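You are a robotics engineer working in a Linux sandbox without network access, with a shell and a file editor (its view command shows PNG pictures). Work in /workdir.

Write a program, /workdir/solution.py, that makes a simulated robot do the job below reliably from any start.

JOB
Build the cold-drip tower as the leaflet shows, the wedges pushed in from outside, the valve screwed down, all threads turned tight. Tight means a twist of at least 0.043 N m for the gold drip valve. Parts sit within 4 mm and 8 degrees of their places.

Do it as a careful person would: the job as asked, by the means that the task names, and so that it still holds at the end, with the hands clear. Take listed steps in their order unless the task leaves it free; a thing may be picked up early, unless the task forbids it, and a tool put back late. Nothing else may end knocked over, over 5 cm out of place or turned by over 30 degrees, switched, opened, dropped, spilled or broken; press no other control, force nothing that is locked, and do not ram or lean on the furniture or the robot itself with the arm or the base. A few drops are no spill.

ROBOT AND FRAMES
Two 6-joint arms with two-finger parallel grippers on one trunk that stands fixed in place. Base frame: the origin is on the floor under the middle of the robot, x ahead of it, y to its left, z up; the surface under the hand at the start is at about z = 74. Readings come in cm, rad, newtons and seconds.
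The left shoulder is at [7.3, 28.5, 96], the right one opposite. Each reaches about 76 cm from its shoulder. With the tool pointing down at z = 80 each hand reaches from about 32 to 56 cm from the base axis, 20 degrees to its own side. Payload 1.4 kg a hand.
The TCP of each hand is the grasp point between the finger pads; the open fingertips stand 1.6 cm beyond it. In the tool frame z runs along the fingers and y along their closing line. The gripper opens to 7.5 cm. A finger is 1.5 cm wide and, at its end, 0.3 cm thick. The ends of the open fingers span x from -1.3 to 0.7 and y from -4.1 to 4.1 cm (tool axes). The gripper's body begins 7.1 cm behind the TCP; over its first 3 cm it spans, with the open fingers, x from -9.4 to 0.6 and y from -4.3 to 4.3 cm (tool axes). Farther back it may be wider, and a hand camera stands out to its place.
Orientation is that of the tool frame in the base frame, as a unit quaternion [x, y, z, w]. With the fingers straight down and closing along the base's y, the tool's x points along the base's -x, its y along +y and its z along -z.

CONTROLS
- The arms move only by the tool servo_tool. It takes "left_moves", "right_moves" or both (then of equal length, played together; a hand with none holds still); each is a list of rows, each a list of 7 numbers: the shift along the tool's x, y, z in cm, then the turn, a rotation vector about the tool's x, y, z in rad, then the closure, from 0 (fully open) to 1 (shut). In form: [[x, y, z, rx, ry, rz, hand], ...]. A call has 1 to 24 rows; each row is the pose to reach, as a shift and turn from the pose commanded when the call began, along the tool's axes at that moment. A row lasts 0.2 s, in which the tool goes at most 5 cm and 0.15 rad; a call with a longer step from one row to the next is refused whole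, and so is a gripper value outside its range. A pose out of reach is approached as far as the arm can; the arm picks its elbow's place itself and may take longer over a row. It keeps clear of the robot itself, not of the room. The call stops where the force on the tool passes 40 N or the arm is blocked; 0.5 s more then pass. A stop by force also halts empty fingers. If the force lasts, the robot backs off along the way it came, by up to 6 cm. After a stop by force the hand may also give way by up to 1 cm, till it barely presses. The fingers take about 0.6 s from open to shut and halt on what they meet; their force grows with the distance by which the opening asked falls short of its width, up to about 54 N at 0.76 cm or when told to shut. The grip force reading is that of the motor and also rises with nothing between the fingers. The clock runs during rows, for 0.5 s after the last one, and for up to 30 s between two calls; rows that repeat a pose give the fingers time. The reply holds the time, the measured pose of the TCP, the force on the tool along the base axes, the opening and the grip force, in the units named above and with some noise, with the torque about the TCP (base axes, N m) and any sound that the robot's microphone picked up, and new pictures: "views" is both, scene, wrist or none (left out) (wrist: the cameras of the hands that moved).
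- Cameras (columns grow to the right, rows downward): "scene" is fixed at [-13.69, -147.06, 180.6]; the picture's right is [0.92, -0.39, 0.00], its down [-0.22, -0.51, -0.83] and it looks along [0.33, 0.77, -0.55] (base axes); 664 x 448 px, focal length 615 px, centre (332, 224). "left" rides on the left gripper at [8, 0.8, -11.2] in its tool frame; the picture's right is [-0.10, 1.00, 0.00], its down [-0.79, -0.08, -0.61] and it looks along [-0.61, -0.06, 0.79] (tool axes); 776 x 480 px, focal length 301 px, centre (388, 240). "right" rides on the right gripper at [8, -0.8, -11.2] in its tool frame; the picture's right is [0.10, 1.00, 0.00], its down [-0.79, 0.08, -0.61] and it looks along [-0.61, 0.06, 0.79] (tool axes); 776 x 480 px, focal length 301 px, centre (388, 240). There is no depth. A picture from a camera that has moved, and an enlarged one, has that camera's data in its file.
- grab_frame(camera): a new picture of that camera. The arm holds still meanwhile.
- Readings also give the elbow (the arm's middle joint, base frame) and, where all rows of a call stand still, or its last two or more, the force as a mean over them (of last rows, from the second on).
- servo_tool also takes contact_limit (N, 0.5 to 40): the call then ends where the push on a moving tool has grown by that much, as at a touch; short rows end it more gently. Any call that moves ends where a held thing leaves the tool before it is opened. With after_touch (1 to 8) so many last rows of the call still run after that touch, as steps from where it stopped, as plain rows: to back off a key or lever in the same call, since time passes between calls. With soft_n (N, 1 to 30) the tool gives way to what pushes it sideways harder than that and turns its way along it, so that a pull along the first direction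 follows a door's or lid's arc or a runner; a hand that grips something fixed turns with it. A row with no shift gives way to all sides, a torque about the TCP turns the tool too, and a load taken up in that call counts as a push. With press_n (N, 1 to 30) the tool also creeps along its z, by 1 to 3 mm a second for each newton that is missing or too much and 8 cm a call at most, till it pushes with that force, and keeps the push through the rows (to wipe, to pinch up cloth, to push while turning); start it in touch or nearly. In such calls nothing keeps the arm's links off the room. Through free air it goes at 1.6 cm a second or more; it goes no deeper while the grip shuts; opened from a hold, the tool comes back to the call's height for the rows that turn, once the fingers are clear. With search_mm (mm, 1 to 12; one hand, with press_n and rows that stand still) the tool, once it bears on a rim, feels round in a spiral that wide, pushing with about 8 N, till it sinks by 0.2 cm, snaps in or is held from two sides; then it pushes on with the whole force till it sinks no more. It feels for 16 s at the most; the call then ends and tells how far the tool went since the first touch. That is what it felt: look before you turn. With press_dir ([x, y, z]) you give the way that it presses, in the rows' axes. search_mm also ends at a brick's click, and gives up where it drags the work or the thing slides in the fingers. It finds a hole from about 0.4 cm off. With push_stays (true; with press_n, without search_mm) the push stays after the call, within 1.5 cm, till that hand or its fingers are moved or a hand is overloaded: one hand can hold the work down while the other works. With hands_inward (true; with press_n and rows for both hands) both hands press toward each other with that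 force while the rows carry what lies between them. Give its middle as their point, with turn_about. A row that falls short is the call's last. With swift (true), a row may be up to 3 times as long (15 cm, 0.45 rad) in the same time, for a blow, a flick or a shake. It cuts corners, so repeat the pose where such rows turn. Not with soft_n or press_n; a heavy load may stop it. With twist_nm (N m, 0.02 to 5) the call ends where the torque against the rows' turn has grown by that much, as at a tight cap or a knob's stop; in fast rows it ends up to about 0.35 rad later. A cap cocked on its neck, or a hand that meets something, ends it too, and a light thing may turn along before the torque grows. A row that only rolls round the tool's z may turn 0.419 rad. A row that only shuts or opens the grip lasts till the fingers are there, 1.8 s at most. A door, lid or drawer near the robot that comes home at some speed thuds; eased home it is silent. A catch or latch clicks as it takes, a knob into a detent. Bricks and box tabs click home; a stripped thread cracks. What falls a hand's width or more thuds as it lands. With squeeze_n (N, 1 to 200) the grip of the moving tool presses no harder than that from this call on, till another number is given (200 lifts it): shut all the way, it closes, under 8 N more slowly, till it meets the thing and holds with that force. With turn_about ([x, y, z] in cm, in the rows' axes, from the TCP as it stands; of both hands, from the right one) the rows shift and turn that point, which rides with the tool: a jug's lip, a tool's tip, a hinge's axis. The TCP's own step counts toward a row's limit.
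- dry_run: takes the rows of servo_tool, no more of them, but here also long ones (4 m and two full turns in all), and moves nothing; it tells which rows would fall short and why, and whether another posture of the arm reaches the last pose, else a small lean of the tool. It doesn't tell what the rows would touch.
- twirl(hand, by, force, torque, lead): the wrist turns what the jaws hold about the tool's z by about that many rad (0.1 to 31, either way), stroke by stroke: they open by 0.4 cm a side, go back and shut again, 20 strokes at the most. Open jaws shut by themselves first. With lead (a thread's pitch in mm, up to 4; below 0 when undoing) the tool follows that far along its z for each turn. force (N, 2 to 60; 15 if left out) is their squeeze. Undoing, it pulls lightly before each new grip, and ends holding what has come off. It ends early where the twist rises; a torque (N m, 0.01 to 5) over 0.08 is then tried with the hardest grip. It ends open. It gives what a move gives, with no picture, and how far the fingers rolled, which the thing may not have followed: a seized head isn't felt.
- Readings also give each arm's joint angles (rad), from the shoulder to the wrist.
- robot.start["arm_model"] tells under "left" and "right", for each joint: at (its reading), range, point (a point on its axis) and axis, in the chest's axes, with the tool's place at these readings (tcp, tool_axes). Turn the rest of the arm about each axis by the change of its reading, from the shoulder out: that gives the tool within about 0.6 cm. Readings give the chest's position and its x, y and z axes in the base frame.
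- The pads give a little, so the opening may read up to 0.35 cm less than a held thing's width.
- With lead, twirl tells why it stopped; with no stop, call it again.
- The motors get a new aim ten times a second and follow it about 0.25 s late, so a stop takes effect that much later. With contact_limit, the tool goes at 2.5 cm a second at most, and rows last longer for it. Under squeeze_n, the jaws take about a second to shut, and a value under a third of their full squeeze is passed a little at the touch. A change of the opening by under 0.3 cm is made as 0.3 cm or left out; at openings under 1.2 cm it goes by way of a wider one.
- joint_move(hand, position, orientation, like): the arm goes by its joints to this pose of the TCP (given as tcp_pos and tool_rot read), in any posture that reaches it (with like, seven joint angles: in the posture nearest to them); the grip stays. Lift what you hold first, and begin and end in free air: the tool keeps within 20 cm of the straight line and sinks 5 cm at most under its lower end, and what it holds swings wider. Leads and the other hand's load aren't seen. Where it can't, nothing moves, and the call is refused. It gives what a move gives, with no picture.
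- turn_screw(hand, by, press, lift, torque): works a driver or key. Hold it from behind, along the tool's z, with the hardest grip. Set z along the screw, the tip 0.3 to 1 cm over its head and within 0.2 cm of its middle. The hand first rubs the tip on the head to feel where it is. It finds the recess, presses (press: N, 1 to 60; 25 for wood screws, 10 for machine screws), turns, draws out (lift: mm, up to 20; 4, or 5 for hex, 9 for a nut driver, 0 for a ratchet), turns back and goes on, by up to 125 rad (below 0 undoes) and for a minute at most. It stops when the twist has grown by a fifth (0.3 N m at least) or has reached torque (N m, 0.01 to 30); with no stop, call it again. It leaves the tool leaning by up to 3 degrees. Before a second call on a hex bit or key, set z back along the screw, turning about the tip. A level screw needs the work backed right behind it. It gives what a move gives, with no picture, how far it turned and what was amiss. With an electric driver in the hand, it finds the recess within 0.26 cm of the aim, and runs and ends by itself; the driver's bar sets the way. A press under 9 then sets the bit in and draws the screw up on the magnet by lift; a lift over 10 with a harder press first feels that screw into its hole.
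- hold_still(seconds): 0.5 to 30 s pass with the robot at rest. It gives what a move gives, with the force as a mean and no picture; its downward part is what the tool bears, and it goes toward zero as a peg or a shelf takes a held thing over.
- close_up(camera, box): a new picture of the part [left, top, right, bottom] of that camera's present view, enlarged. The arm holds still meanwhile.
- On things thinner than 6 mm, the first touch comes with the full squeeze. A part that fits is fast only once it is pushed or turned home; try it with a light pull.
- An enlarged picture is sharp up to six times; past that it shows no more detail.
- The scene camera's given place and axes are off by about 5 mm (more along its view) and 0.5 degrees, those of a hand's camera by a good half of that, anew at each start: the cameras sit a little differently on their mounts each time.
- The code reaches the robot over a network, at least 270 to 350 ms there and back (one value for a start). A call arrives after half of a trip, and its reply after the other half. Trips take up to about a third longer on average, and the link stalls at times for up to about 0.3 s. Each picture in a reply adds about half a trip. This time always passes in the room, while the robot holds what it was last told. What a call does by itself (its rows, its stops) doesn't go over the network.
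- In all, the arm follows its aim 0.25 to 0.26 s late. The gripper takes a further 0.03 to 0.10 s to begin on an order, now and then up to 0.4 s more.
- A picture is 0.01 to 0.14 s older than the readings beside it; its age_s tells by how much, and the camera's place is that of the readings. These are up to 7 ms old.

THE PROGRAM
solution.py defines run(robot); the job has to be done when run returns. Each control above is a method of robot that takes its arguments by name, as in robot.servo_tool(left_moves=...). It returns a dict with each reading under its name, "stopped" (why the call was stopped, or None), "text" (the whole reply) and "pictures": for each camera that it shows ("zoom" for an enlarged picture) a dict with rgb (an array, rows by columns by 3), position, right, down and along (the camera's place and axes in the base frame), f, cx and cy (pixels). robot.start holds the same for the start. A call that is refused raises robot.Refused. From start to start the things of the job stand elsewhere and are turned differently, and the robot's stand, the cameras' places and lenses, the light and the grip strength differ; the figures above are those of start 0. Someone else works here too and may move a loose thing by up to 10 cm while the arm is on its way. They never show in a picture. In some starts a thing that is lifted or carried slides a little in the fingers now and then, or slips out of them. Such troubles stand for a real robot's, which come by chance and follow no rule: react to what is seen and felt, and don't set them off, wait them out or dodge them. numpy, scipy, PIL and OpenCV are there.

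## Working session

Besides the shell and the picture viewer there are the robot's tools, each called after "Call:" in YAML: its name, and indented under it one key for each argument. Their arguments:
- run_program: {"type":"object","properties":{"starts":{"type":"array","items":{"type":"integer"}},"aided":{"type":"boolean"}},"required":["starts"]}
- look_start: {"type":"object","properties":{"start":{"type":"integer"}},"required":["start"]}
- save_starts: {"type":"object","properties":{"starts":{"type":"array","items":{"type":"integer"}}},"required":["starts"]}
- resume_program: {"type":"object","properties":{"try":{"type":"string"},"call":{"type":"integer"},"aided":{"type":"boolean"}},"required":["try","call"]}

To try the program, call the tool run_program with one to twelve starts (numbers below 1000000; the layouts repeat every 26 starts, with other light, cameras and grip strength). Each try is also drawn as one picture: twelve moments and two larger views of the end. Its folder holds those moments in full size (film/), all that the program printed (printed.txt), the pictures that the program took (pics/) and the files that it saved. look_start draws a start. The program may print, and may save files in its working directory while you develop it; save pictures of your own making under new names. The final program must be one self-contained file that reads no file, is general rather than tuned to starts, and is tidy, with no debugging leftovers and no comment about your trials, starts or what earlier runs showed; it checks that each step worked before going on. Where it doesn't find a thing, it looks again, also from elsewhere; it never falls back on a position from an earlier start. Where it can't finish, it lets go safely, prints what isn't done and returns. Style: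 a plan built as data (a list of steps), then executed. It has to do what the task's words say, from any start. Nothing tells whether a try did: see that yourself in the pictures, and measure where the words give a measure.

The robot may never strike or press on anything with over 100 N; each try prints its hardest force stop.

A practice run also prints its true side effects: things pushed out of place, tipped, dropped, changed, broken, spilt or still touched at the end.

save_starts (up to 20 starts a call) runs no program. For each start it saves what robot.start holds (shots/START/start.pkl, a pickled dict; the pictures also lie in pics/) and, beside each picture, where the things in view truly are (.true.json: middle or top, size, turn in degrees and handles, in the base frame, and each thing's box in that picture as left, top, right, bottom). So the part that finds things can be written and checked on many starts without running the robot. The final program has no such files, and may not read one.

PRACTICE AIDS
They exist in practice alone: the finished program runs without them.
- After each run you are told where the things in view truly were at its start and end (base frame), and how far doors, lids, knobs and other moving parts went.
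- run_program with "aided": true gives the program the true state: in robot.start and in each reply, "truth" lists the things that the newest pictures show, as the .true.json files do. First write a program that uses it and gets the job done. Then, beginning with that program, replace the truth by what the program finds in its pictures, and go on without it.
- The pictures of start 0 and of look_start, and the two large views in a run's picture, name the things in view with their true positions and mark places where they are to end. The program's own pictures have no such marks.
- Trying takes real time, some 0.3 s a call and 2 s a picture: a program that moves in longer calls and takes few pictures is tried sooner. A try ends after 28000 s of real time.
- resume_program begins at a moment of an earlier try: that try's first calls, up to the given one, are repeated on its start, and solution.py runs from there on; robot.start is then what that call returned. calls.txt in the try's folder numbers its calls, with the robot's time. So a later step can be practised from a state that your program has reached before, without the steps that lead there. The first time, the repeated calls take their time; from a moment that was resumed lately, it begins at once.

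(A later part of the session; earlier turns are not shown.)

```bash
cd /workdir && cat src/65_handling.py
```

```text
# ---------------------------------------------------------------- picking and placing

def obstacles(world, *without):
    return {thing: thing.pose for thing in world.things if thing not in without}


def clear_of(arm, space, tool, directions, least=0.0):
    """The nearest pose that is well clear of everything, by the roomiest straight way from a tool pose along one of some directions."""
    distances, best = np.arange(0, 16.1, 1.0), (-np.inf, tool)
    for rank, direction in enumerate(directions):
        tools = np.array([shifted(tool, distance * direction) for distance in distances])
        joints = arm.solve(tools)
        margin, room = arm.margin(joints), space.clearance(np.nan_to_num(joints))
        fine = np.cumprod((margin > min(0.02, margin[0] - 0.01)) & (room > min(room[0], 0.6) - 0.2))
        risk = np.cumsum(0.5 * np.exp(-np.maximum(room, 0) / 0.45) * (distances > 0))
        merit = np.minimum(room, 2.5) - risk - 0.02 * distances - 0.3 * np.maximum(least - distances, 0) - 0.25 * min(rank, 2)
        merit -= 99 * (1 - fine) + 2 * (room < 1)
        best = max(best, (merit.max(), tools[merit.argmax()]), key=lambda option: option[0])
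    return best[1]


def back_away(arm, least=0.0):
    """Draws a hand, with what it holds, straight back from what is near it."""
    for directions, distance in (([Z] if arm.held else [-arm.pose[:3, 2]], least), ([Z, -arm.pose[:3, 2], *level_ways(arm.pose)], 0)):
        goal = clear_of(arm, space_for(arm), arm.pose, directions, distance)
        if np.linalg.norm(difference(goal, arm.pose)) > 0.5:
            arm.glide(goal, 5.0, free=False)


def take_bearings(arm, besides=()):
    """Makes sure of where a hand is by the things that its camera sees; gives that view."""
    view = arm.world.picture(arm.camera)
    if not arm.world.landmarks(view, besides=besides):
        arm.tool.unsettle(0.015)
        arm.world.landmarks(view, besides=besides)
    return view


def sight(world, camera, thing):
    """Finds a thing near its believed place; a loose thing that is not there is forgotten."""
    for eye in (camera, world.scene):
        view = world.picture(eye, thing.surroundings())
        seen, loose = world.follow(view, thing, (1.5, 4, 9)), thing not in world.placed.values()
        if seen is not None:
            break
    if not seen or loose and world.misread(view, thing):
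        if loose:
            world.forget(thing)
        raise Trouble(f'the {thing.kind} is not where it was')


def find_tower(world):
    """Makes sure that the tower stands where it is believed to."""
    base = world.placed['base']
    before, cameras = base.pose, [world.left.camera, world.right.camera, world.scene]
    if not any(world.follow(world.picture(camera, base.surroundings(8)), base, (1, 5, 25)) for camera in cameras):
        raise Trouble('the tower is not to be seen')
    if np.linalg.norm(difference(base.pose, before) * (1, 1, 1, 10, 10, 10)) > 1:
        raise Trouble('the tower has moved')


def roll_call(world, view, part):
    """Makes sure that the things around a part are where they were; one that was moved may now be in the hand's way."""
    views, base = [view], world.placed.get('base')
    for thing in world.things:
        missed_in_vain = np.linalg.norm(thing.middle - world.last_seen.get(thing.kind, 0)) < 1.5
        if thing is part or thing.parent or thing.kind in ('leaflet', 'rest') or missed_in_vain or not thing.certain:
            continue
        if np.linalg.norm((thing.middle - part.middle)[:2]) < 38:
            best = max(world.evidence(view, thing) for view in views)
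            if best < 0.48 and not any(view.shows(view.project(thing.corners)[0]).all() for view in views[1:]):
                views.append(world.picture(world.scene, thing.surroundings(), 3.0))
                best = max(best, world.evidence(views[-1], thing))
            if 0 <= best < 0.42 and thing is base:
                find_tower(world)
            elif 0 <= best < 0.42:
                world.forget(thing)
                raise Trouble(f'the {thing.kind} has been moved')


def steer(arm, frame, goal, look, weights, tries, free=True):
    """Moves an arm until a frame that rides on it is at a goal, and looks after each move; tells whether it got there."""
    for _ in range(tries):
        error = difference(goal(), frame.pose)
        if np.abs(weights @ error).max() > 5 and np.linalg.norm(error * (1, 1, 1, 10, 10, 10)) > 0.7:
            arm.glide(goal() @ inverse(frame.pose) @ arm.pose, 3.0, free)
        else:
            arm.trim(error, frame.pose[:3, 3], weights, free)
        look()
        if np.abs(weights @ difference(goal(), frame.pose)).max() < 1:
            return True
    return False


def tolerances(across, along, lean, yaw, way=Z):
    """Weights that bring an error of a pose below one where it is within these bounds."""
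    return block_diag(np.eye(3) / across + np.outer(way, way) * (1 / along - 1 / across), np.diag([1 / lean, 1 / lean, 1 / yaw]))


def reach_for(arm, thing, grasp, opening):
    """Brings the open fingers around a thing."""
    world, tool = arm.world, thing.pose @ grasp.tool
    make_room(arm, arm.solve(tool))
    arm.grip(opening)
    travel(arm, arm.solve(clear_of(arm, space_for(arm), tool, [-tool[:3, 2]], least=8.0)))
    roll_call(world, take_bearings(arm, [thing]), thing)
    sight(world, arm.camera, thing)
    for distance, across, tries, most in ((STANDOFF, 0.5, 1, 2.0), (2.2, 0.25, 3, 0.55), (0.0, 0.16, 4, 0.5)):
        if distance < np.linalg.norm(difference(thing.pose @ grasp.tool, arm.pose)[:3]) - 1 or not distance:
            steer(arm, arm.tool, lambda: backed(thing.pose @ grasp.tool, distance), lambda: sight(world, arm.camera, thing),
                  tolerances(across, across, 0.03, 0.03), tries)
            if np.linalg.norm(difference(backed(thing.pose @ grasp.tool, distance), arm.pose)[:3]) > most:
                raise Trouble(f'the fingers do not get to the {thing.kind}')


def close_on(arm, thing, grasp, squeeze):
    arm.grip(0.0, squeeze)
    if abs(arm.opening + 0.1 - grasp.width) > 0.5:
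        arm.grip(opening_for(grasp))
        thing.loosen(doubt(0.5, 0.05))
        raise Trouble(f'the fingers missed the {thing.kind}')


def pick(thing, move):
    """Takes a thing and lifts it clear."""
    arm, grasp = move.arm, move.grasp
    thing.local = thing.local @ move.turn
    reach_for(arm, thing, grasp, opening_for(grasp))
    close_on(arm, thing, grasp, SQUEEZES.get(thing.kind, 25))
    thing.attach(arm.tool)
    thing.local = shifted(thing.local, -(thing.local @ grasp.tool)[1, 3] * Y)
    thing.loosen(doubt(0.1, 0.02, pivot=arm.pose[:3, 3] - thing.pose[:3, 3]))
    arm.held, arm.hold = thing, grasp
    arm.glide(shifted(arm.pose, 3 * Z), 3.0, free=False)
    back_away(arm)
    see_held(arm)


def may_have_slid(arm):
    arm.held.loosen(doubt(0.025, 0.004, pivot=arm.pose[:3, 3] - arm.held.pose[:3, 3]))


def see_held(arm):
    """Measures how a thing sits in the fingers."""
    may_have_slid(arm)
    arm.world.follow(arm.world.picture(arm.camera, arm.held.corners), arm.held)


def vantages(arm, focus):
    """Postures, and their camera poses, from which a point shows clear of the fingers."""
    joints = np.random.default_rng(1).uniform((-1.9, -0.8, -1.0, -2.6, -1.3, -1.9), (1.9, 1.6, 1.35, -0.2, 1.3, 1.9), (30000, 6))
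    joints[0] = arm.joints
    cameras = arm.tool.outer @ chain(joints)[:, 6] @ arm.camera.local
    rays = focus - cameras[:, :3, 3]
    right, down, ahead = (rays[:, None] @ cameras[:, :3, :3])[:, 0].T
    distance = np.linalg.norm(rays, axis=1)
    dip = -rays[:, 2] / distance
    usable = (distance > 17) & (distance < 48) & (dip > 0.14) & (dip < 0.75) & (np.abs(right) < ahead - 6) & (down > 5 - 0.78 * ahead)
    usable &= (down < -0.15 * ahead - 3) | (down < 0.1 * ahead) & (np.abs(right) > 0.35 * ahead + 5)
    return joints[usable], cameras[usable]


def promise(view, shape, where, foci):
    """The information about a shape's pose, about the middle of some points, that close pictures of these would give."""
    points, tangents, length = view.edges(shape, where, gap=2.0, most=120)
    near = cdist(carry(where, points), foci).min(1) < 6
    if near.sum() < 4:
        return np.zeros((6, 6))
    slope = view.normals(shape, where, points[near], tangents[near])[2]
    slope[:, 3:6] += cross(where[:3, 3] - foci.mean(0), slope[:, :3])
    blur = 0.15 + 0.025 * view.focal / np.linalg.norm(foci.mean(0) - view.camera[:3, 3])
    return size_aside(slope.T @ slope * min(length / len(points), 25 / near.sum()) / blur ** 2)


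def watch_from_aside(arm, foci, part, entry, supports, postures):
    """Takes an arm's camera to where it best measures a part, at an entry pose, against its supports.

    The other arm is going to pass the postures.  Tells whether there is such a place."""
    world, busy, focus = arm.world, arm.world.other(arm), foci.mean(0)
    joints, cameras = vantages(arm, focus)
    centres, radii = busy.balls(postures[-1])
    ray = unit(focus - carry(busy.tool.outer @ chain(postures[-1])[0, 6], busy.camera.local[:3, 3]))
    rays = focus - cameras[:, :3, 3]
    merits = (np.linalg.norm(cross(ray, unit(rays) * (1, 1, 0)), axis=1) + 0.5) / np.sqrt(np.linalg.norm(rays, axis=1))
    merits *= np.exp(-0.06 * np.abs(joints - arm.joints).sum(1)) * (space_for(arm).clearance(joints, 4.0) > 3.5)
    known = np.linalg.inv(9 * part.doubt_from(supports[0], part.pose[:3, 3]) + doubt(0.1, 0.01))
    poses, options = {**obstacles(world), part: entry}, []
    for i in itertools.islice((i for i in np.argsort(-merits) if merits[i] and apart(arm, joints[i], busy, postures) > 7), 50):
        view = View(arm.camera.lens, cameras[i])
        view.balls, promises = np.column_stack([centres[0], np.maximum(radii, 0.3)]), []
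        for thing in (part, *supports):
            view.solids = [(other.shape, where) for other, where in poses.items() if other is not thing]
            promises.append(promise(view, thing.shape, poses[thing], foci))
        own, place = promises[0], sum(promises[1:]) + np.linalg.inv(doubt(0.3, 0.006))
        left = np.diag(np.linalg.inv(known + own @ np.linalg.solve(own + place, place)))
        options.append((left @ (1, 1, 0.5, 9, 9, 9 * (not part.shape.round)) / np.sqrt(merits[i]), i))
    for _, i in sorted(options)[:3]:
        try:
            travel(arm, joints[i])
            return True
        except Blocked:
            continue
    return False


class Seating:
    """Steers a part, which an arm holds, into a seat."""

    def __init__(self, arm, thing, seat):
        self.arm, self.seat, self.world, self.thing = arm, seat, arm.world, thing
        self.supports = [self.world.placed[name] for name in seat.on]
        self.cameras, self.offset, self.mouth = [arm.camera], np.zeros(3), seat.gates[0][0]

    def goal(self, out, lift=0.0):
        return shifted(seat_pose(self.seat, self.world.poses(), out), self.offset + lift * Z)

    def way(self):
        return self.goal(0)[:3, :3] @ self.seat.way

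    def out(self):
        """How far the part still is from home."""
        return (self.thing.pose[:3, 3] - self.goal(0)[:3, 3]) @ self.way()

    def aside(self):
        """How far the part is from the line along which it is to go home."""
        return np.linalg.norm(cross(self.thing.pose[:3, 3] - self.goal(0)[:3, 3], self.way()))

    def tool_at(self, out, lift=0.0):
        return self.goal(out, lift) @ inverse(self.thing.local)

    def foci(self, out):
        """Where the part, some way out, meets each of its supports."""
        if self.seat.on == UPRIGHTS:
            return np.array([carry(support.pose @ self.seat.local, out * Z) for support in self.supports])
        return self.goal(out)[None, :3, 3]

    def look(self):
        """Measures the part and its supports in close views from each camera; tells whether the part was seen."""
        if self.arm.held:
            may_have_slid(self.arm)
        for support in self.supports:
            support.jostle()
        mouths = self.foci(min(self.out(), self.mouth))
        offset = self.thing.pose[:3, 3] + 1.5 * self.way() - mouths.mean(0)
        reach = np.vstack([np.eye(3), -np.eye(3)]) * (4.5 if self.supports else self.thing.shape.radius + 3)
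        supports_seen, part_seen = [], []
        for camera, mouth in itertools.product(self.cameras, mouths):
            view = self.world.picture(camera, np.vstack([mouth + reach, mouth + offset + reach]))
            supports_seen += [self.world.follow(view, support, (1,) if support.shape.clear else (1, 3)) for support in self.supports]
            part_seen.append(self.world.follow(view, self.thing))
        if False in supports_seen and True not in supports_seen:
            find_tower(self.world)
        return True in part_seen

    def call_observer(self, observer, entry, postures):
        """Has a free hand's camera look on while the other arm passes some postures."""
        if watch_from_aside(observer, self.foci(self.mouth), self.thing, entry, self.supports, postures):
            take_bearings(observer, [self.thing])
            self.cameras += [observer.camera] * (observer.camera not in self.cameras)

    def approach(self):
        """Carries the part to near the seat's mouth, where both hands' cameras see it."""
        arm, world, seat, thing = self.arm, self.world, self.seat, self.thing
        hold = arm.hold._replace(tool=inverse(thing.local))
        costs = giving_costs(arm, seat, world.poses(), obstacles(world, thing), [hold])[0]
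        if costs.min() > 2 * TOO_COSTLY:
            raise Awkward(f'the {thing.kind} cannot go into its place as it is held')
        thing.local = thing.local @ inverse(turns_of(thing.kind)[costs.argmin()])
        hover = self.tool_at(self.mouth + 0.5, HOVER)
        start = clear_of(arm, Space(arm, obstacles(world, thing), load=load_of(arm)), hover, [Z, self.way(), -hover[:3, 2], *level_ways(hover)])
        postures = arm.solve(np.array([start, backed(self.tool_at(seat.short), STANDOFF), self.tool_at(seat.short), self.tool_at(self.mouth)]))
        postures = postures[np.isfinite(postures).all(1)]
        make_room(arm, postures)
        travel(arm, arm.solve(start))
        see_held(arm)
        roll_call(world, take_bearings(arm, [thing]), thing)
        self.look()
        if seat.on:
            self.call_observer(world.other(arm), self.goal(self.mouth + 0.3), postures)
            self.look()

    def weights(self, across, along):
        shape = self.thing.shape
        reach = max(shape.high[0], 2.5)
        lean = np.clip(across / max(reach, shape.high[2] / 2), 0.015, 0.05)
        return tolerances(across, along, lean, 0.2 if shape.round else max(across / reach, 0.01), self.way())

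    def go(self, out, across, along, tries, free, lift=0.0):
        return steer(self.arm, self.thing, lambda: self.goal(out, lift), self.look, self.weights(across, along), tries, free)

    def drop_through(self, gate, across, end, free):
        """Passes an upright gate by the shoulder alone, from a start on the slanted line along which that moves the part."""
        arm = self.arm
        slant = jacobian(arm.tool.outer @ arm.tool.frames, self.thing.pose[:3, 3])[:, 1]
        weights = self.weights(across, 0.2)
        weights[:, 2] += weights @ (np.eye(6)[2] - slant / slant[2])
        steer(arm, self.thing, lambda: nudged(self.goal(gate), 0.4 * slant / slant[2]), self.look, weights, 8, free)
        for beyond in (0.0, 0.0, 0.4):
            if not beyond or self.out() < gate - 0.07:
                arm.jog(np.eye(6)[1] * (end - beyond - self.out()) / slant[2], free=False)
                self.look()
            if self.out() < end + 0.25:
                return True
        return False

    def slide_through(self, gate, across, end, free):
        """Passes a level gate along the shelf that leads to it."""
        self.go(gate + 0.4, 0.2, 0.25, 3, free, lift=0.45)
        self.go(gate + 0.3, across, 0.2, 6, free=False)
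        return self.advance(end, across)

    def advance(self, out, across):
        """Goes on along the way, past guides that may touch; tells whether the part came along."""
        for stage in np.linspace(self.out(), out, 2 + int(abs(self.out() - out) / 3))[1:]:
            for _ in range(3):
                if self.out() > stage + 0.2:
                    self.go(stage, across, 0.1, 1, free=False)
        return self.out() < out + 0.28 and self.aside() < 0.8

    def enter(self):
        """Lines the part up at each gate and moves it through; where it sticks, it draws back and tries a little aside."""
        gates, way = self.seat.gates, self.way()
        through = self.drop_through if way[2] > 0.9 else self.slide_through
        self.go(self.mouth + 0.5, 0.3, 0.4, 3, free=True, lift=HOVER)
        for (gate, across), end in zip(gates, [later + 0.4 for later, _ in gates[1:]] + [self.seat.short + 0.02]):
            for attempt in range(8):
                spread = min(across + 0.06, 0.16) * np.sqrt(max(attempt - 1, 0))
                self.offset = spread * turn(way * attempt * 2.4) @ unit(cross(way, np.ones(3)))
                passed = through(gate, across, max(gate - 0.4, end), gate == self.mouth and not attempt) and self.advance(end, 0.15)
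                if passed or not self.supports and self.out() < 0.8:
                    break
            else:
                raise Trouble(f'the {self.thing.kind} does not go into its place')
        self.offset = np.zeros(3)

    def look_from_aside(self):
        """Takes one hand's camera, and if need be the other's, to where it sees the part; tells whether one did."""
        for arm in (self.arm, self.world.other(self.arm)):
            self.call_observer(arm, self.thing.pose, self.world.other(arm).joints[None])
            if self.look():
                return True
        return False

    def check(self, short):
        """Makes sure that the part, once let go, sits in its seat or no more than some way short of it."""
        world, thing = self.world, self.thing
        if not (self.look() or self.supports and self.look_from_aside()):
            if thing not in world.placed.values():
                world.forget(thing)
            raise Trouble(f'the {thing.kind} is not to be seen in its place')
        error = difference(self.goal(np.clip(self.out(), 0, short)), thing.pose)
        astray = abs(error[:3] @ self.way()) > 0.32 or self.aside() > (0.7 if self.mouth > 2 else 0.35)
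        if self.supports and astray or np.linalg.norm(error[3:5]) > 6 * DEG:
            raise Trouble(f'the {thing.kind} does not sit in its place')
        if len(self.supports) == 1 and not short:
            thing.slot = self.seat.local if thing.kind == 'upright' else None
            firmness = np.linalg.inv(doubt(0.08, 0.01, rise=0.02, yaw=1.0 if thing.shape.round else 0.02))
            slope = thing.slope(thing.pose[:3, 3]) - self.supports[0].slope(thing.pose[:3, 3])
            world.belief.update(slope, firmness, firmness @ error)


def let_go(arm, onto=None):
    thing, arm.held = arm.held, None
    arm.grip(opening_for(arm.hold, letting_go=True))
    thing.attach(onto)
    thing.loosen(doubt(0.12, 0.02))


def place(arm, seat):
    """Puts what an arm holds into a seat and draws the hand back."""
    world, thing, seating = arm.world, arm.held, Seating(arm, arm.held, seat)
    seating.approach()
    seating.enter()
    let_go(arm, world.placed['base'] if seat.on else None)
    back_away(arm)
    seating.check(1.4 * seat.short)
    if seat.on:
        world.placed[seat.name] = thing
```

```bash
cd /workdir && cat src/70_site.py src/75_jobs.py src/90_plan.py; cat exp/h.py
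```

```text
# ---------------------------------------------------------------- choosing where to build

Standin = namedtuple('Standin', 'name shape')
Rehearsal = namedtuple('Rehearsal', 'cost aside giving')
Rehearsal.__doc__ = "What building at a site costs, the parts to put aside first, and each kind's costs at its seat."
STOPOVER_COST = 2.5
NEAREST_X, SITE_GAP = 19.0, 1.5
HARDEST_FIRST = ('first wedge', 'second wedge', 'short shelf', 'long shelf', 'valve', 'lid')


def room_at(shape, where, things):
    """The gap between a shape at a pose and the nearest of some things."""
    back = inverse(where)
    return min([shape.distance(carry(back @ there, thing.shape.hull)).min() for thing, there in things.items()
                if np.linalg.norm(carry(back @ there, thing.shape.middle) - shape.middle) < shape.radius + thing.shape.radius + 6] + [6.0])


def move_cost(arms, kind, taking, giving):
    """The cost of bringing a part, directly or by way of the table."""
    detour = np.min(taking) + np.min(giving) + STOPOVER_COST if kind != 'upright' else np.inf
    return min(best_move(arms, kind, taking, giving).cost, detour)


def movable(thing):
    """Whether a thing is a part that lies flat on the table and may be put aside."""
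    return thing.kind in GRASPS and thing.kind not in ('upright', 'valve') and thing.pose[2, 3] < TABLE + 0.3


def clearing_costs(world, loose):
    """What it costs to put each movable part aside before the building begins."""
    return {thing: min(np.min([taking_costs(arm, thing, where, obstacles(world, thing)) for arm in world.arms]), 40) + STOPOVER_COST + 1
            for thing, where in loose.items() if movable(thing)}


def remoteness(x, y):
    """How far a spot lies from the middle of the area in which both hands work best."""
    return np.hypot((x - 33) / 6, (y + 6) / 11)


def rehearse(world, site, loose, clearing, limit=np.inf):
    """Goes through the building at a site among the loose things in thought, until the cost passes a limit."""
    aside = [thing for thing in clearing if room_at(SHAPES['base'], site, {thing: loose[thing]}) < SITE_GAP]
    total, poses, rooms, givings = remoteness(*site[:2, 3]) ** 2 + sum(clearing[thing] for thing in aside), {'base': site}, {}, {}
    things = {**{thing: where for thing, where in loose.items() if thing not in aside}, Standin('base', SHAPES['base']): site}
    for name, seat in SEATS.items():
        part = next((thing for thing in things if thing in loose and thing.kind == seat.kind), None)
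        things = {thing: where for thing, where in things.items() if thing is not part}
        rooms[name], poses[name] = (part, things), seat_pose(seat, poses)
        things = {**things, Standin(name, SHAPES[seat.kind]): poses[name]}
    for name in sorted(SEATS, key=lambda name: name not in HARDEST_FIRST):
        part, things = rooms[name]
        giving = givings[SEATS[name].kind] = [giving_costs(arm, SEATS[name], poses, things) for arm in world.arms]
        cost = np.min(giving)
        total += 20 * (cost > TOO_COSTLY)
        if part and cost < TOO_COSTLY:
            early = clearing.get(part, np.inf) + cost
            cost = move_cost(world.arms, part.kind, [taking_costs(arm, part, part.pose, things) for arm in world.arms], giving)
            aside += [part] * bool(early < min(cost, 30) - 1)
            cost = min(cost, early)
        total += min(cost, 30)
        if total > limit:
            return Rehearsal(np.inf, aside, givings)
    for name in ('first wedge', 'second wedge'):
        total += min(np.min([clamping_costs(arm, poses[name], rooms[name][1]) for arm in world.arms]), 20)
    return Rehearsal(total + best_stroke(world.arms, poses['valve'], rooms['lid'][1])[0], aside, givings)


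def sites(world, loose):
    """Poses for the base, each unlike those before it; first the handy ones that have room around them and need little clearing."""
    spots, half = np.array(list(itertools.product(np.arange(25, 53, 1.5), np.arange(-39, 31, 1.5)))), SHAPES['base'].high[:2]
    options = []
    for yaw in np.arange(0, 180, 10) * DEG:
        axes = turn(Z * yaw)[:2, :2]
        corners = spots[:, None] + SHAPES['base'].corners[:, :2] @ axes.T
        ranks = remoteness(*spots.T) + 0.3 * abs(np.cos(yaw)) + 99 * ~(world.within(corners, 0.7) & (corners[..., 0].min(1) > NEAREST_X))
        for thing, where in loose.items():
            points = carry(where, thing.shape.hull)
            gaps = np.linalg.norm(np.maximum(np.abs((spots @ axes)[:, None] - points[:, :2] @ axes) - half, 0), axis=2)
            crowding = 0.3 * np.exp(-np.maximum(gaps - 0.6 * np.minimum(points[:, 2] - TABLE, 8), 0).min(1) / 2.5)
            ranks += np.where(gaps.min(1) < SITE_GAP, 0.8 if movable(thing) else 99, crowding)
        options += [(rank, *spot, yaw) for rank, spot in zip(ranks, spots) if rank < 99]
    chosen = np.zeros((0, 3))
    for _, *site in sorted(options):
        if (np.hypot(np.linalg.norm(chosen[:, :2] - site[:2], axis=1) / 4, wrap(chosen[:, 2] - site[2], np.pi) / 0.3) > 1).all():
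            chosen = np.vstack([chosen, site])
            yield flat_pose(*site)


# ---------------------------------------------------------------- the steps

def loose_parts(world, kind):
    """The parts of a kind that are not in their places; looks for them if none is known."""
    for attempt in range(3):
        parts = [thing for thing in world.all(kind) if thing not in world.placed.values()]
        if parts:
            return [thing for thing in parts if thing.certain] or [max(parts, key=lambda thing: thing.credit)]
        look_again(world, kind, attempt)
    raise Trouble(f'the {kind} is not to be seen')


def stopovers(world, thing):
    """Free seats for a thing on the part of the table that things were seen on, the handiest first."""
    things = obstacles(world, thing)
    spots = sorted(itertools.product(range(28, 62, 3), range(-54, 55, 3)),
                   key=lambda spot: np.hypot(spot[0] - 36, abs(spot[1]) - 15) + 25 * (spot[0] % 2 or spot[1] % 2))
    yaws = np.arange(0, 360 / KINDS[thing.kind].turns, 30) * DEG if KINDS[thing.kind].turns else [0.0]
    seats = (on_table(thing.kind, x, y, yaw) for x, y in spots for yaw in yaws)
    return (seat for seat in seats if world.within(carry(seat.local, thing.shape.corners), -1.0)
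            and room_at(thing.shape, seat.local, things) > 2.5)


def plan_move(world, thing, seat):
    """The best first move toward a seat, and where it leads: to that seat, or to a stopover for a new grasp."""
    things = obstacles(world, thing)
    taking = [taking_costs(arm, thing, thing.pose, things) for arm in world.arms]
    giving = [giving_costs(arm, seat, world.poses(), things) for arm in world.arms]
    move = best_move(world.arms, thing.kind, taking, giving)
    best, least = (move.cost, move, seat), np.min(taking) + np.min(giving) + STOPOVER_COST
    for stopover in itertools.islice(stopovers(world, thing), 80 * (thing.kind != 'upright')):
        if best[0] < least + 2 or least > 3 * TOO_COSTLY:
            break
        there = [taking_costs(arm, thing, stopover.local, things) for arm in world.arms]
        move = best_move(world.arms, thing.kind, taking, there)
        cost = move.cost + best_move(world.arms, thing.kind, there, giving).cost + STOPOVER_COST
        best = min(best, (cost, move, stopover), key=lambda option: option[0])
    return best


def put_down(arm):
    """Sets what an arm holds on a free spot of the table."""
    world, thing = arm.world, arm.held
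    hold, things = arm.hold._replace(tool=inverse(thing.local)), obstacles(world, thing)
    seats = list(itertools.islice(stopovers(world, thing), 0, 200, 1 if thing.shape.round else 3))
    tips = [carry(seat.local @ hold.tool, both_fingers(FINGER_PAD, arm.opening))[:, 2].min() for seat in seats]
    seats = [seat._replace(local=shifted(seat.local, max(TABLE + 0.2 - tip, 0) * Z)) for seat, tip in zip(seats, tips)]
    costs = [giving_costs(arm, seat, {}, things, [hold]).min() + 0.02 * rank for rank, seat in enumerate(seats)]
    if not seats:
        raise Trouble(f'there is no room for the {thing.kind} on the table')
    place(arm, seats[np.argmin(costs)])


def fetch(world, seat):
    """Picks up a part for a seat; tells the arm, and the seat or the stopover to which it is to bring the part."""
    thing, (cost, move, goal) = min(((thing, plan_move(world, thing, seat)) for thing in loose_parts(world, seat.kind)),
                                    key=lambda option: option[1][0])
    if cost > OUT_OF_REACH and draw_in(world, thing, obstacles(world, thing)):
        cost, move, goal = plan_move(world, thing, seat)
    if cost > 3 * TOO_COSTLY:
        raise Trouble(f'no hand can bring the {seat.kind} to its place')
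    pick(thing, move)
    return move.arm, goal


def bring(world, seat):
    """Brings a part of the seat's kind into the seat."""
    for _ in range(4):
        arm, goal = next(((arm, seat) for arm in world.arms if arm.held), None) or fetch(world, seat)
        try:
            place(arm, goal)
            if goal is seat:
                return
        except Awkward:
            put_down(arm)
    raise Trouble(f'the {seat.kind} cannot be taken in a way that suits its place')


def fit_part(world, name):
    bring(world, SEATS[name])


def put_aside(world, thing, giving):
    """Moves a part to a free spot away from the tower's site, from which it can later go on to its seat."""
    things, tower = obstacles(world, thing), {Standin('base', SHAPES['base']): world.site}
    draw_in(world, thing, things)
    taking, options = [taking_costs(arm, thing, thing.pose, things) for arm in world.arms], []
    seats = (seat for seat in stopovers(world, thing) if room_at(thing.shape, seat.local, tower) >= 6)
    for seat in itertools.islice(seats, 100):
        there = [taking_costs(arm, thing, seat.local, things) for arm in world.arms]
        move, nearness = best_move(world.arms, thing.kind, taking, there), 20 / np.linalg.norm((seat.local - world.site)[:2, 3])
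        options.append((move.cost + move_cost(world.arms, thing.kind, there, giving) + nearness ** 2, move, seat))
    if not options:
        raise Trouble(f'there is no room for the {thing.kind} on the table')
    _, move, seat = min(options, key=lambda option: option[0])
    if move.cost > 3 * TOO_COSTLY:
        raise Trouble(f'no hand can put the {thing.kind} aside')
    pick(thing, move)
    place(move.arm, seat)


def gather(world):
    """Draws in the parts that lie too far out, or too close to the robot, to be taken."""
    for thing in list(world.things):
        draw_in(world, thing, {}, TOO_COSTLY / 2)


def choose_site(world):
    """Settles where the hands can best build the tower; that may be where the base is."""
    base, = loose_parts(world, 'base')
    loose = obstacles(world, base)
    clearing = clearing_costs(world, loose)
    least, world.site = rehearse(world, base.pose, loose, clearing).cost - STOPOVER_COST, base.pose
    for count, site in enumerate(itertools.islice(sites(world, loose), 50)):
        if count > 15 and least < 33:
            break
        cost = rehearse(world, site, loose, clearing, least).cost
        if cost < least:
            least, world.site = cost, site


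def set_base(world):
    """Clears the site and puts the base there."""
    for arm in world.arms:
        if arm.held and arm.held.kind != 'base':
            put_down(arm)
    base, = loose_parts(world, 'base')
    loose = obstacles(world, base)
    rehearsal = rehearse(world, world.site, loose, clearing_costs(world, loose))
    for thing in rehearsal.aside:
        put_aside(world, thing, rehearsal.giving[thing.kind])
    if np.linalg.norm(difference(world.site, base.pose)[:2]) > 0.5 or abs(wrap(yaw_of(world.site) - yaw_of(base.pose), np.pi)) > 0.05:
        bring(world, on_table('base', *world.site[:2, 3], yaw_of(world.site)))
    world.placed['base'], = loose_parts(world, 'base')


# ---------------------------------------------------------------- the plan

Step = namedtuple('Step', 'name action arguments')
PLAN = [
    Step('look over the table', survey, ()),
    Step('draw in what is out of reach', gather, ()),
    Step('choose the site', choose_site, ()),
    Step('set the base', set_base, ()),
    *[Step(name, fit_part, (name,)) for name in list(SEATS)[:10]],
    Step('first wedge', fit_part, ('first wedge',)),
    Step('press the first wedge home', press_wedge, ('first wedge',)),
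    Step('second wedge', fit_part, ('second wedge',)),
    Step('press the second wedge home', press_wedge, ('second wedge',)),
    *[Step(name, fit_part, (name,)) for name in ('blue glass', 'lid', 'valve')],
    Step('screw the valve down', screw_down, ()),
    Step('see to the first wedge', see_to_wedge, ('first wedge',)),
    Step('see to the second wedge', see_to_wedge, ('second wedge',)),
]
ATTEMPTS = 5


def recover(world):
    """Brings the hands into a state from which a step can begin anew, and notes the poses at which it went wrong."""
    for arm in world.arms:
        arm.snags.append(arm.pose)
        if arm.has_lost_hold():
            world.forget(arm.held)
            arm.held = None
        back_away(arm, least=0 if arm.held else 8)
    find_lost(world)


def carry_out(world, step):
    """Tries a step until it has worked; tells whether it has."""
    for arm in world.arms:
        arm.snags.clear()
    for attempt in range(ATTEMPTS):
        try:
            if attempt:
                recover(world)
            step.action(world, *step.arguments)
            return True
        except (Trouble, world.robot.Refused, ValueError, IndexError) as trouble:
            print(f'{step.name}: {trouble}')
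    return False


def clear_hand(world, arm):
    """Sets down what a hand holds and takes it away from the work."""
    if arm.held:
        put_down(arm)
    back_away(arm)
    park(arm)


def run(robot):
    world = World(robot)
    done = sum(1 for _ in itertools.takewhile(lambda step: carry_out(world, step), PLAN))
    for arm in sorted(world.arms, key=lambda arm: not arm.held):
        carry_out(world, Step(f'clear the {arm.side} hand', clear_hand, (arm,)))
    if done < len(PLAN):
        print('Not done:', ', '.join(step.name for step in PLAN[done:]))


# ---- development harness
import pickle,os,time,glob,io,traceback
class _P(pickle.Pickler):
    def persistent_id(s,o):
        if isinstance(o,type) and globals().get(o.__name__) is o: return ('c',o.__name__)
        if isinstance(o,Shape):
            for k,v in SHAPES.items():
                if v is o: return ('s',k)
        if o is _S.get('robot'): return ('r','')
class _U(pickle.Unpickler):
    def persistent_load(s,p): return globals()[p[1]] if p[0]=='c' else SHAPES[p[1]] if p[0]=='s' else _S.get('robot')
_S={'robot':object(),'n':0,'t':0.0,'truth':{}}
def load_world(f):
    w=_U(open(f,'rb')).load()
    for a in w.arms:
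        a.__dict__.pop('friction',None)
        if not hasattr(a,'drag'): a.drag=Arm.DRAG.copy()
        a.push=0.0;a.snags=[]
        t=a.tool
        if len(t.errors)<len(Tool.MEANS):
            k=t.part.stop;C=np.insert(np.insert(w.belief.covariance,[k]*6,0,0),[k]*6,0,1);C[k:k+6,k:k+6]=np.diag(Tool.DEVIATIONS[4]**2);w.belief.covariance=C
            for n in w.belief.nodes: n.part=slice(n.part.start+6*(n.part.start>=k),n.part.stop+6*(n.part.stop>=k))
            t.errors=np.vstack([t.errors,np.zeros(6)]);t.causes=np.vstack([t.causes,np.ones(6)])
    w.random=np.random.default_rng(0)
    for t in w.things:
        t.__dict__.setdefault('certain',True);t.__dict__.setdefault('credit',1.0);t.__dict__.setdefault('slot',next((SEATS[k].local for k in UPRIGHTS if getattr(w,"placed",{}).get(k) is t),None))
    if getattr(w,'area',None) is None and len(w.things)>8: w.area=np.percentile(np.vstack([carry(t.pose,t.shape.hull)[:,:2] for t in w.things if t.kind!='leaflet']),(0,100),axis=0)
    return w
def note(*a):
    if 'log' in _S: print('%4d %6.1f'%(_S['n'],_S['t']),*[np.round(x,2) if isinstance(x,(np.ndarray,float)) else x for x in a],file=_S['log'],flush=True)
def snapshot(world,tag):
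    world.call('hold_still',seconds=0.5);_P(open('w_%04d_%s_%.1f.pkl'%(_S['n'],tag.replace(' ','-'),_S['t']),'wb')).dump(world);note('SNAP',tag,'cpu %.0f'%time.process_time())
def _wrap(owner,name):
    def deco(f):
        old=globals()[name] if owner is None else getattr(owner,name);new=lambda *a,**k:f(old,*a,**k)
        if owner is None: globals()[name]=new
        else: setattr(owner,name,new)
    return deco
@_wrap(World,'call')
def _(old,w,control,**k):
    _S['n']+=1;r=old(w,control,**k);_S['t']=r.get('time',_S['t']);_S['reply']=r if 'left_force' in r else _S.get('reply')
    if 'obs' in _S and 'left_force' in r: pickle.dump(('call',_S['n'],control,{x:y for x,y in k.items() if 'moves' not in x},{x:y for x,y in r.items() if x not in('pictures','text','truth')},[a.aim for a in w.arms],[a.pose for a in w.arms]),_S['obs'])
    if r.get('stopped') or r.get('sound'): note('!!',control,r.get('stopped'),r.get('sound'))
    if r.get('truth') and r.get('pictures'): _S['T']=r['truth']['things'] if isinstance(r['truth'],dict) and 'things' in r['truth'] else r['truth']
    if 'obs' in _S and r.get('truth') and r.get('pictures'): pickle.dump(('truth',_S['n'],r['truth']),_S['obs'])
    return r
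@_wrap(World,'view')
def _(old,w,camera,picture):
    v=old(w,camera,picture);v.n=_S['n']
    if 'obs' in _S: pickle.dump(('view',v.n,camera.name,cv2.imencode('.png',v.mask)[1],v.balls.astype(np.float32)),_S['obs'])
    return v
@_wrap(World,'fit')
def _(old,w,view,shape,where,cov,ignored=None):
    r=old(w,view,shape,where,cov,ignored);_S['fit']=r[0];_S['cov']=cov;return r
@_wrap(World,'observe')
def _(old,w,view,thing,*a,**k):
    b=thing.pose;cam=view.source.pose;sol=[(t.kind,t.pose.astype(np.float32)) for t in w.things if t is not thing];r=old(w,view,thing,*a,**k);f=_S['fit']
    if 'obs' in _S: pickle.dump(('obs',view.n,thing.kind,r,cam,b,tuple(f),_S['cov'],sol),_S['obs']);_S['obs'].flush()
    return r
@_wrap(Trouble,'__init__')
def _(old,e,*a):
    old(e,*a);note('TROUBLE',*a)
@_wrap(None,'carry_out')
def _(old,w,step):
    def act(*a):
        try: step.action(*a)
        except Trouble: raise
        except Exception: note('ERROR',traceback.format_exc()[-900:]);raise
    note('STEP',step.name);r=old(w,step._replace(action=act))
    w.dev_done=getattr(w,'dev_done',[])+[step.name]*bool(r);snapshot(w,step.name);return r
def run(robot,_run=run,_World=World):
    global PLAN
    _S.update(robot=robot,log=open('log.txt','w'),obs=open('obs.pkl','wb'),t=robot.start['time']);np.set_printoptions(suppress=True,linewidth=200)
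    if 'ONLY' in globals(): PLAN=[s for i,s in enumerate(PLAN) if i in ONLY]
    if robot.start['time']>0:
        F=glob.glob(os.getcwd()+'/../*_start%s/w_*.pkl'%os.getcwd().split('_start')[1].split('_')[0]);F=[f for f in F if abs(float(f[:-4].split('_')[-1])-robot.start['time'])<0.3 and ('FROM' not in globals() or FROM in f)]
        f=sorted(F)[-1];w=load_world(f);_S['n']=int(os.path.basename(f)[2:6]);note('RESUME',f)
        for a in w.arms: a.read(robot.start)
        PLAN=[s for s in PLAN if s.name not in w.dev_done]
        World.__new__=lambda cls,*a:w;World.__init__=lambda *a:None
    try: _run(robot)
    except Exception:
        note(traceback.format_exc());print("EXC")
@_wrap(None,'steer')
def _(old,arm,frame,goal,look,tol,tries,free=True):
    def look2():
        look();e=difference(goal(),frame.pose);r=_S.get('reply') or {}
        note('  steer',arm.side[0],getattr(frame,'kind','tool'),'z%.2f'%(frame.pose[2,3]-74),np.round(e[:3]*10,1),np.round(e[3:]*1000).astype(int),'x%.1f'%np.abs(tol@e).max(),'F',r.get(arm.side+'_force'),'w',arm.opening,_S.pop('seen',''))
    return old(arm,frame,goal,look2,tol,tries,free)
@_wrap(World,'observe')
def _(old,w,view,thing,*a,**k):
    r=old(w,view,thing,*a,**k);_S['seen']=(_S.get('seen','')+' %s:%s%s'%(view.source.name[0],thing.kind[:3],'-' if r is None else '%d%s'%(_S['fit'].support*100,'' if r else '!')))[-70:];return r
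@_wrap(None,'pick')
def _(old,thing,move):
    note('PICK',thing.kind,move.arm.side,'cost',move.cost,'tilt %.0f'%(np.arccos(-move.grasp.tool[2,2])/DEG),thing.middle);old(thing,move);note('  held',difference(thing.local,inverse(move.grasp.tool))*[10,10,10,1e3,1e3,1e3],'w',move.arm.opening)
@_wrap(Seating,'approach')
def _(old,s):
    note('PLACE',s.seat.name);old(s);note('  cams',[c.pose[:3,3].round().tolist() for c in s.cameras])
@_wrap(Seating,'check')
def _(old,s,short):
    try: old(s,short)
    finally: note('  check',np.round(difference(s.goal(0),s.thing.pose)*[10,10,10,1e3,1e3,1e3],1),_S.pop('seen','')[-30:])
@_wrap(Seating,'drop_through')
def _(old,s,gate,*a):
    r=old(s,gate,*a);note('  DROP',s.seat.kind,r,'gate',gate,'out',s.out(),np.round(difference(s.goal(s.out()),s.thing.pose)[:2]*10,1),_S.pop('seen','')[-40:]);return r
@_wrap(Arm,'circle')
def _(old,a,c,angle,*b,**k):
    p=a.pose;angle=old(a,c,angle,*b,**k);r=_S['reply'];w=a.world;e=difference(a.pose,about(c,Z*angle)@p)
    T={t['name'].split()[-1]:(t['yaw'],t['centre'][2]) for t in _S.get('T',[]) if t['name'] in('gold drip valve','tall blue water glass','round walnut lid')}
    note('  circle %.0f'%(angle/DEG),(e[:3]*10).round(1),(e[3:]*1000).round(),'F',r[a.side+'_force'],r[a.side+'_torque'],'w',a.opening,'out %.3f'%((inverse(w.placed['lid'].pose)@w.placed['valve'].pose)[2,3]+5.18),T if angle<0 else '');return angle
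@_wrap(None,'drag')
def _(old,thing,arm,tool,shift):
    note('DRAG',thing.kind,arm.side,thing.middle,'tool z',tool[:3,2],'shift',shift);old(thing,arm,tool,shift);note('  dragged to',thing.middle,yaw_of(thing.pose)/DEG)
@_wrap(World,'search_with')
def _(old,w,camera):
    old(w,camera);note('  searched',camera.name,camera.pose[:3,3].round(),'missing',w.missing(),'unsure',[(t.kind,t.middle[:2].round().tolist()) for t in w.things if not t.certain] if len(w.missing())<7 else '')
```

```bash
cd /workdir && grep -n "" runs/034_start11/log.txt | sed -n 1,5p; awk 'NR>=100 && NR<=330' runs/034_start11/log.txt | cut -c1-200 | grep -n -i -E "drag|servo|trouble" | head -80
```

```text
1:   0    0.0 STEP look over the table
2:  48   18.0   searched scene [ 21. -14. 188.] missing ['base', 'long shelf', 'short shelf', 'rack', 'upright', 'stand', 'blue glass', 'dish', 'lid', 'rest', 'valve', 'wedge', 'collar', 'spreader', 'basket', 'brewing glass', 'carafe'] unsure 
3:  61   53.7   searched left [ 22.  46. 106.] missing ['upright', 'stand', 'blue glass', 'dish', 'lid', 'valve', 'wedge', 'collar', 'spreader', 'basket', 'brewing glass', 'carafe'] unsure 
4:  76   65.9   searched right [ 22. -47. 106.] missing ['upright', 'lid', 'wedge'] unsure [('upright', [57.0, 31.0]), ('lid', [80.0, -28.0]), ('wedge', [54.0, -34.0]), ('wedge', [31.0, -7.0])]
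5:  88   77.6   searched left [ 23.  30. 100.] missing ['lid', 'wedge'] unsure [('lid', [80.0, -28.0]), ('wedge', [54.0, -34.0]), ('wedge', [31.0, -7.0])]
```

```bash
cd /workdir && sed -n 6,50p runs/034_start11/log.txt | cut -c1-190; cat src/50_planning.py | sed -n 1,140p
```

```text
  95   87.6   searched right [ 23. -30. 100.] missing ['wedge'] unsure [('wedge', [31.0, -7.0])]
  97   96.0   searched left [ 29.  21. 103.] missing [] unsure []
  98   97.9 SNAP look over the table cpu 26
  98   97.9 STEP draw in what is out of reach
  98   97.9 DRAG lid right [ 79.93 -28.45  74.87] tool z [ 0.87  0.   -0.5 ] shift [-9.66 -2.59  0.  ]
 106  111.1   steer r tool z5.60 [-0.1  1.8 -1.1] [ 1  4 -1] x0.4 F [-12.2, 0.1, 4.3] w 0.0 :lon98 l:sta89 l:bas89 l:dis98 l:wed90 l:sho95 l:wed88 r:lid83 r:lid84
 108  114.4   steer r tool z4.04 [1.3 2.  0.5] [1 5 4] x0.8 F [-14.4, 0.3, 5.2] w 0.0  r:lid83
 110  117.6   steer r tool z2.87 [ 0.5 -0.8  1.2] [1 1 6] x0.8 F [-17.0, 0.3, 5.7] w 0.0  r:lid76
 118  137.6 TROUBLE the lid is not where it was
 129  148.8   searched right [ 50. -21.  92.] missing ['lid'] unsure [('lid', [80.0, -29.0])]
 131  148.8   searched scene [ 22. -15. 188.] missing [] unsure []
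 131  148.8 DRAG lid right [ 79.8  -28.88  74.88] tool z [ 0.87  0.   -0.5 ] shift [-9.66 -2.59  0.  ]
 139  165.1   steer r tool z5.45 [0.  0.  0.4] [ 0 -5 -1] x0.2 F [-9.0, -1.1, 3.4] w 0.0 lon93 s:res84 s:upr90 s:upr89 s:sta100 s:rac93 s:lid95 r:lid86 r:lid83
 141  168.4   steer r tool z3.90 [ 0.6 -0.8  1.9] [ 4 -3  0] x0.8 F [-15.3, -0.1, 5.4] w 0.0  r:lid82
 143  171.6   steer r tool z2.86 [-0.  -3.7  1.3] [ -4  -1 -10] x2.3 F [-17.4, 0.0, 5.3] w 0.0  r:lid76
 145  174.6   steer r tool z2.86 [-0.6 -2.   1.3] [ 2 -3  1] x1.2 F [-13.3, 0.0, 3.4] w 0.0  r:lid83
 147  177.5   steer r tool z3.13 [-1.5 -2.9 -1.4] [ -5   1 -10] x1.8 F [-10.3, 1.6, 2.9] w 0.0  r:lid81
 149  180.4   steer r tool z2.87 [-0.4 -1.2  1.2] [  0 -14  -1] x0.8 F [-15.5, 1.6, 4.6] w 0.0  r:lid80
 158  202.7 TROUBLE the lid is not where it was
 169  213.9   searched right [ 44. -22.  92.] missing ['lid'] unsure [('lid', [79.0, -29.0])]
 171  213.9   searched scene [ 22. -15. 188.] missing [] unsure []
 171  213.9 DRAG lid right [ 79.02 -28.84  74.88] tool z [ 0.87  0.   -0.5 ] shift [-9.66 -2.59  0.  ]
 179  231.8   steer r tool z5.45 [0.4 0.8 0.4] [ 0 -6  2] x0.2 F [-12.1, -0.5, 3.9] w 0.0 :res90 s:upr92 s:upr86 s:sta99 s:rac93 s:lid95 r:wed82 r:lid87 r:lid84
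 181  235.2   steer r tool z4.00 [0.3 0.3 0.9] [2 1 2] x0.4 F [-13.0, -1.0, 4.1] w 0.0  r:lid85
 183  238.4   steer r tool z2.85 [ 0.8 -0.1  1.4] [ 0 -5 -2] x0.9 F [-16.9, -0.1, 5.5] w 0.0  r:lid84
 193  263.2 TROUBLE the lid is not where it was
 202  269.1   searched right [ 42. -22.  92.] missing ['lid'] unsure []
 213  269.1   searched scene [ 22. -15. 188.] missing ['lid'] unsure [('lid', [74.0, -28.0])]
 214  281.0 SNAP draw in what is out of reach cpu 39
 214  281.0 STEP choose the site
 215  312.4 SNAP choose the site cpu 83
 215  312.4 STEP set the base
 215  312.4 PICK wedge right cost 1.08 tilt 30 [30.54 -7.16 74.88]
 225  336.3   steer r tool z7.00 [-0.7  0.5 -2.6] [ 0  3 -6] x0.5 F [1.7, -0.7, 2.2] w 3.12 :upr89 s:upr86 s:sta91 s:rac93 r:sho94 r:res97 r:lon83 r:wed76 r:wed77
 227  339.9   steer r tool z4.49 [-1.6 -0.5 -1.7] [-3  8 -4] x0.7 F [1.4, -1.5, 2.9] w 3.12  r:wed86
 229  343.0   steer r tool z2.48 [-1.1 -0.1 -0.7] [-2  6 -2] x0.7 F [1.2, -0.3, 3.6] w 3.12  r:wed89
 232  348.7   held [ 0.17 -0.19  0.69  0.54 -4.5   0.27] w 1.5
 232  348.7 PLACE the table
 238  356.6   cams [[25.0, -55.0, 85.0]]
 240  361.2   steer r wedge z2.02 [-0.5  0.8 -0.2] [ -2  -3 -14] x0.3 F [-3.5, 3.6, 2.6] w 1.5 :sho93 r:res87 r:lon87 r:sta96 r:dis93 r:bas85 r:rac87 r:wed79 r:wed72
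 242  364.1   steer r wedge z0.78 [-0.7  1.  -0.8] [ 0  0 -4] x0.4 F [0.1, -0.6, 2.6] w 1.5  r:wed73
 244  367.0   DROP wedge True gate 0.3 out 0.11 [1.  0.1]  r:wed72
 247  371.9   check [ 1.1 -0.2 -0.4  1.6 -9.1 -8.1]  r:wed85
 247  371.9 PICK base left cost 0.57 tilt 38 [61.16 -2.27 75.  ]
 257  385.4   steer l tool z6.34 [ 2.3 -1.8 -0.4] [-4  2  0] x0.5 F [-10.1, 4.4, 1.2] w 3.43  l:upr89 l:rac94 l:lon100 l:lid50 l:upr- l:bas96 l:bas97


# ---------------------------------------------------------------- keeping clear

TRUNK = Shape([((-25, 15.5), (-43, 43), (70, 87.5)), ((-25, 7), (-7, 7), (70, 170))], lines=box_lines(-25, 15.5, 43, 70, 170))
SHOULDER_ROOM, TRUNK_GUARD, CRUISING_HEIGHT = 8.5, 1.2, 9.0
JOINT_LEVERS = np.array([45, 45, 45, 30, 22, 16])


class Space:
    """The room as one arm meets it, with a given opening and load; things maps each obstacle to its pose."""

    def __init__(self, arm, things, opening=None, load=None, other=None):
        self.arm, self.opening, self.load = arm, opening, load
        self.solids = [(thing.shape, inverse(where)) for thing, where in things.items()]
        self.other = other.balls(other.joints, load=load_of(other)) if other else None

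    def clearance(self, joints, enough=3.0, wary=False):
        """The least distance to anything for each row of joint angles, told up to enough.

        A wary count makes less of the distances of what is not steered by sight: all but the fingertips and the load."""
        centres, radii = self.arm.balls(joints, self.opening, self.load)
        gaps = np.minimum(centres[..., 2] - TABLE - radii, enough)
        hand = slice(len(radii) - sum(map(len, LINK_BALLS.values())))
        own = np.linalg.norm(centres[:, hand, :2] - self.arm.tool.outer[:2, 3], axis=2) - SHOULDER_ROOM - radii[hand]
        gaps[:, hand] = np.minimum(gaps[:, hand], np.minimum(own, self.from_guard(joints, centres[:, hand]) - radii[hand]))
        low, high = centres.min((0, 1)), centres.max((0, 1))
        for shape, back in self.solids + [(TRUNK, np.eye(4))]:
            middle = back[:3, :3].T @ (shape.middle - back[:3, 3])
            if np.linalg.norm(middle - np.clip(middle, low, high)) > shape.radius + enough + 4:
                continue
            local = centres @ back[:3, :3].T + back[:3, 3]
            near = np.maximum(shape.low - local, local - shape.high).max(2) < enough + radii
            gaps[near] = np.minimum(gaps[near], shape.distance(local[near]) - np.broadcast_to(radii, near.shape)[near])
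        if self.other:
            for centre, radius in zip(*coarse(self.other[0][0], self.other[1])):
                gaps = np.minimum(gaps, np.linalg.norm(centres - centre, axis=2) - radii - radius - 1.5)
        return (gaps * np.where(wary & (radii > 0.45), 0.6, 1.0)).min(1)

    def from_guard(self, joints, points):
        """How far rows of points of the hand are from the zone about the trunk that the robot, going by its readings, keeps out of."""
        arm, result, near = self.arm, np.full(points.shape[:2], np.inf), (points[..., 0] < 25) & (points[..., 2] < 97)
        rows = near.any(1)
        if rows.any():
            joints = np.reshape(joints, (-1, 6))[rows]
            as_read = arm.nominal_shoulder @ chain(arm.tool.readings_for(joints))[:, 6] @ np.linalg.inv(arm.tool.outer @ chain(joints)[:, 6])
            points = points[rows] @ as_read[:, :3, :3].swapaxes(1, 2) + as_read[:, None, :3, 3]
            result[near] = TRUNK.distance(points[near[rows]]) - TRUNK_GUARD
        return result

    def height(self, joints):
        """How far the lowest point is above the table, for each row of joint angles."""
        centres, radii = self.arm.balls(joints, self.opening, self.load)
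        return (centres[..., 2] - radii).min(1) - TABLE

    def passable(self, a, b, clear):
        """Whether all postures on the straight way between two are clear."""
        path = np.linspace(a, b, 3 + int(np.abs(b - a) @ JOINT_LEVERS / 2.0))
        return clear(path[::4]) and clear(path)

    def route(self, goal, widening):
        """Postures to pass on a way to the goal that keeps clear of what is known, and above what may not be.

        The room that it keeps grows, from what there is at its ends, at the rate of widening."""
        start = self.arm.joints
        ends = np.array([start, goal])
        room, height = self.clearance(ends) - 0.15, self.height(ends) - 0.3

        def clear(path):
            away = np.linalg.norm((path[:, None] - ends) * JOINT_LEVERS, axis=2)
            return ((self.height(path) >= np.minimum((height + 0.2 * np.maximum(away - 8, 0)).min(1), CRUISING_HEIGHT)).all()
                    and (self.clearance(path) >= np.minimum((room + widening * np.maximum(away - 3, 0)).min(1), 2.2)).all())

        if self.passable(start, goal, clear):
            return [goal]
        random, trees = self.arm.world.random, [[(start, None)], [(goal, None)]]
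        for attempt in range(450):
            if attempt == 40:
                for tree in trees:
                    tree += self.escapes(tree[0], clear)
            grown, other = trees[attempt % 2], trees[1 - attempt % 2]
            share, wildness = random.uniform() ** 2, 0.1 + attempt % 150 / 200
            near = grown[random.integers(len(grown)) * (attempt > 40)][0]
            via = near + share * (other[0][0] - near) + wildness * random.normal(size=6) * (1, 1, 1, 1, 0.5, 1)
            via += random.uniform() * np.array([0, -0.7, 0.5, 0, 0, 0])
            if self.arm.margin(via[None])[0] < 0.02 or not clear(via[None]):
                continue
            links = [min(tree, key=lambda node: np.abs(node[0] - via).sum()) for tree in (grown, other)]
            if not self.passable(links[0][0], via, clear):
                continue
            grown.append((via, links[0]))
            if self.passable(via, links[1][0], clear):
                way = branch(grown[-1])[::-1] + branch(links[1])
                return self.shortened(way[::-1] if attempt % 2 else way, clear)
        raise Blocked(f'there is no clear way for the {self.arm.side} arm')

    def escapes(self, root, clear):
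        """Nodes of the postures that straight moves of the tool lead to from a root's posture."""
        nodes, tool = [], self.arm.tool.outer @ chain(root[0])[0, 6]
        for direction in [Z, -tool[:3, 2], *level_ways(tool), *unit(np.array(level_ways(tool)) + Z)]:
            node = root
            for via in self.arm.solve(np.array([shifted(tool, distance * direction) for distance in (3, 6, 10, 15, 20)])):
                if self.arm.margin(via[None])[0] < 0.02 or not self.passable(node[0], via, clear):
                    break
                node = (via, node)
                nodes.append(node)
        return nodes

    def shortened(self, way, clear):
        result = [0]
        while result[-1] < len(way) - 1:
            result.append(next(i for i in range(len(way) - 1, result[-1], -1)
                               if i == result[-1] + 1 or self.passable(way[result[-1]], way[i], clear)))
        return [way[i] for i in result[1:]]


def level_ways(tool):
    """Level directions, square and oblique to the fingers' closing line."""
    return [turn(Z * angle) @ unit(tool[:3, 1] * (1, 1, 0)) for angle in np.arange(8) * np.pi / 4]


def branch(node):
    return [node[0]] + (branch(node[1]) if node[1] else [])


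def coarse(centres, radii):
    """Fewer, larger balls that cover the given ones."""
    result, left = [], np.ones(len(radii), bool)
    while left.any():
        i = np.flatnonzero(left)[radii[left].argmax()]
        reach = np.linalg.norm(centres - centres[i], axis=1) + radii
        covered = left & (reach <= max(radii[i], 3.0) + 0.5)
        result.append((centres[i], reach[covered].max()))
        left &= ~covered
    return map(np.array, zip(*result))


def load_of(arm):
    """Points of what an arm holds, in its tool's frame."""
    return carry(arm.held.local, arm.held.shape.hull) if arm.held else None
```

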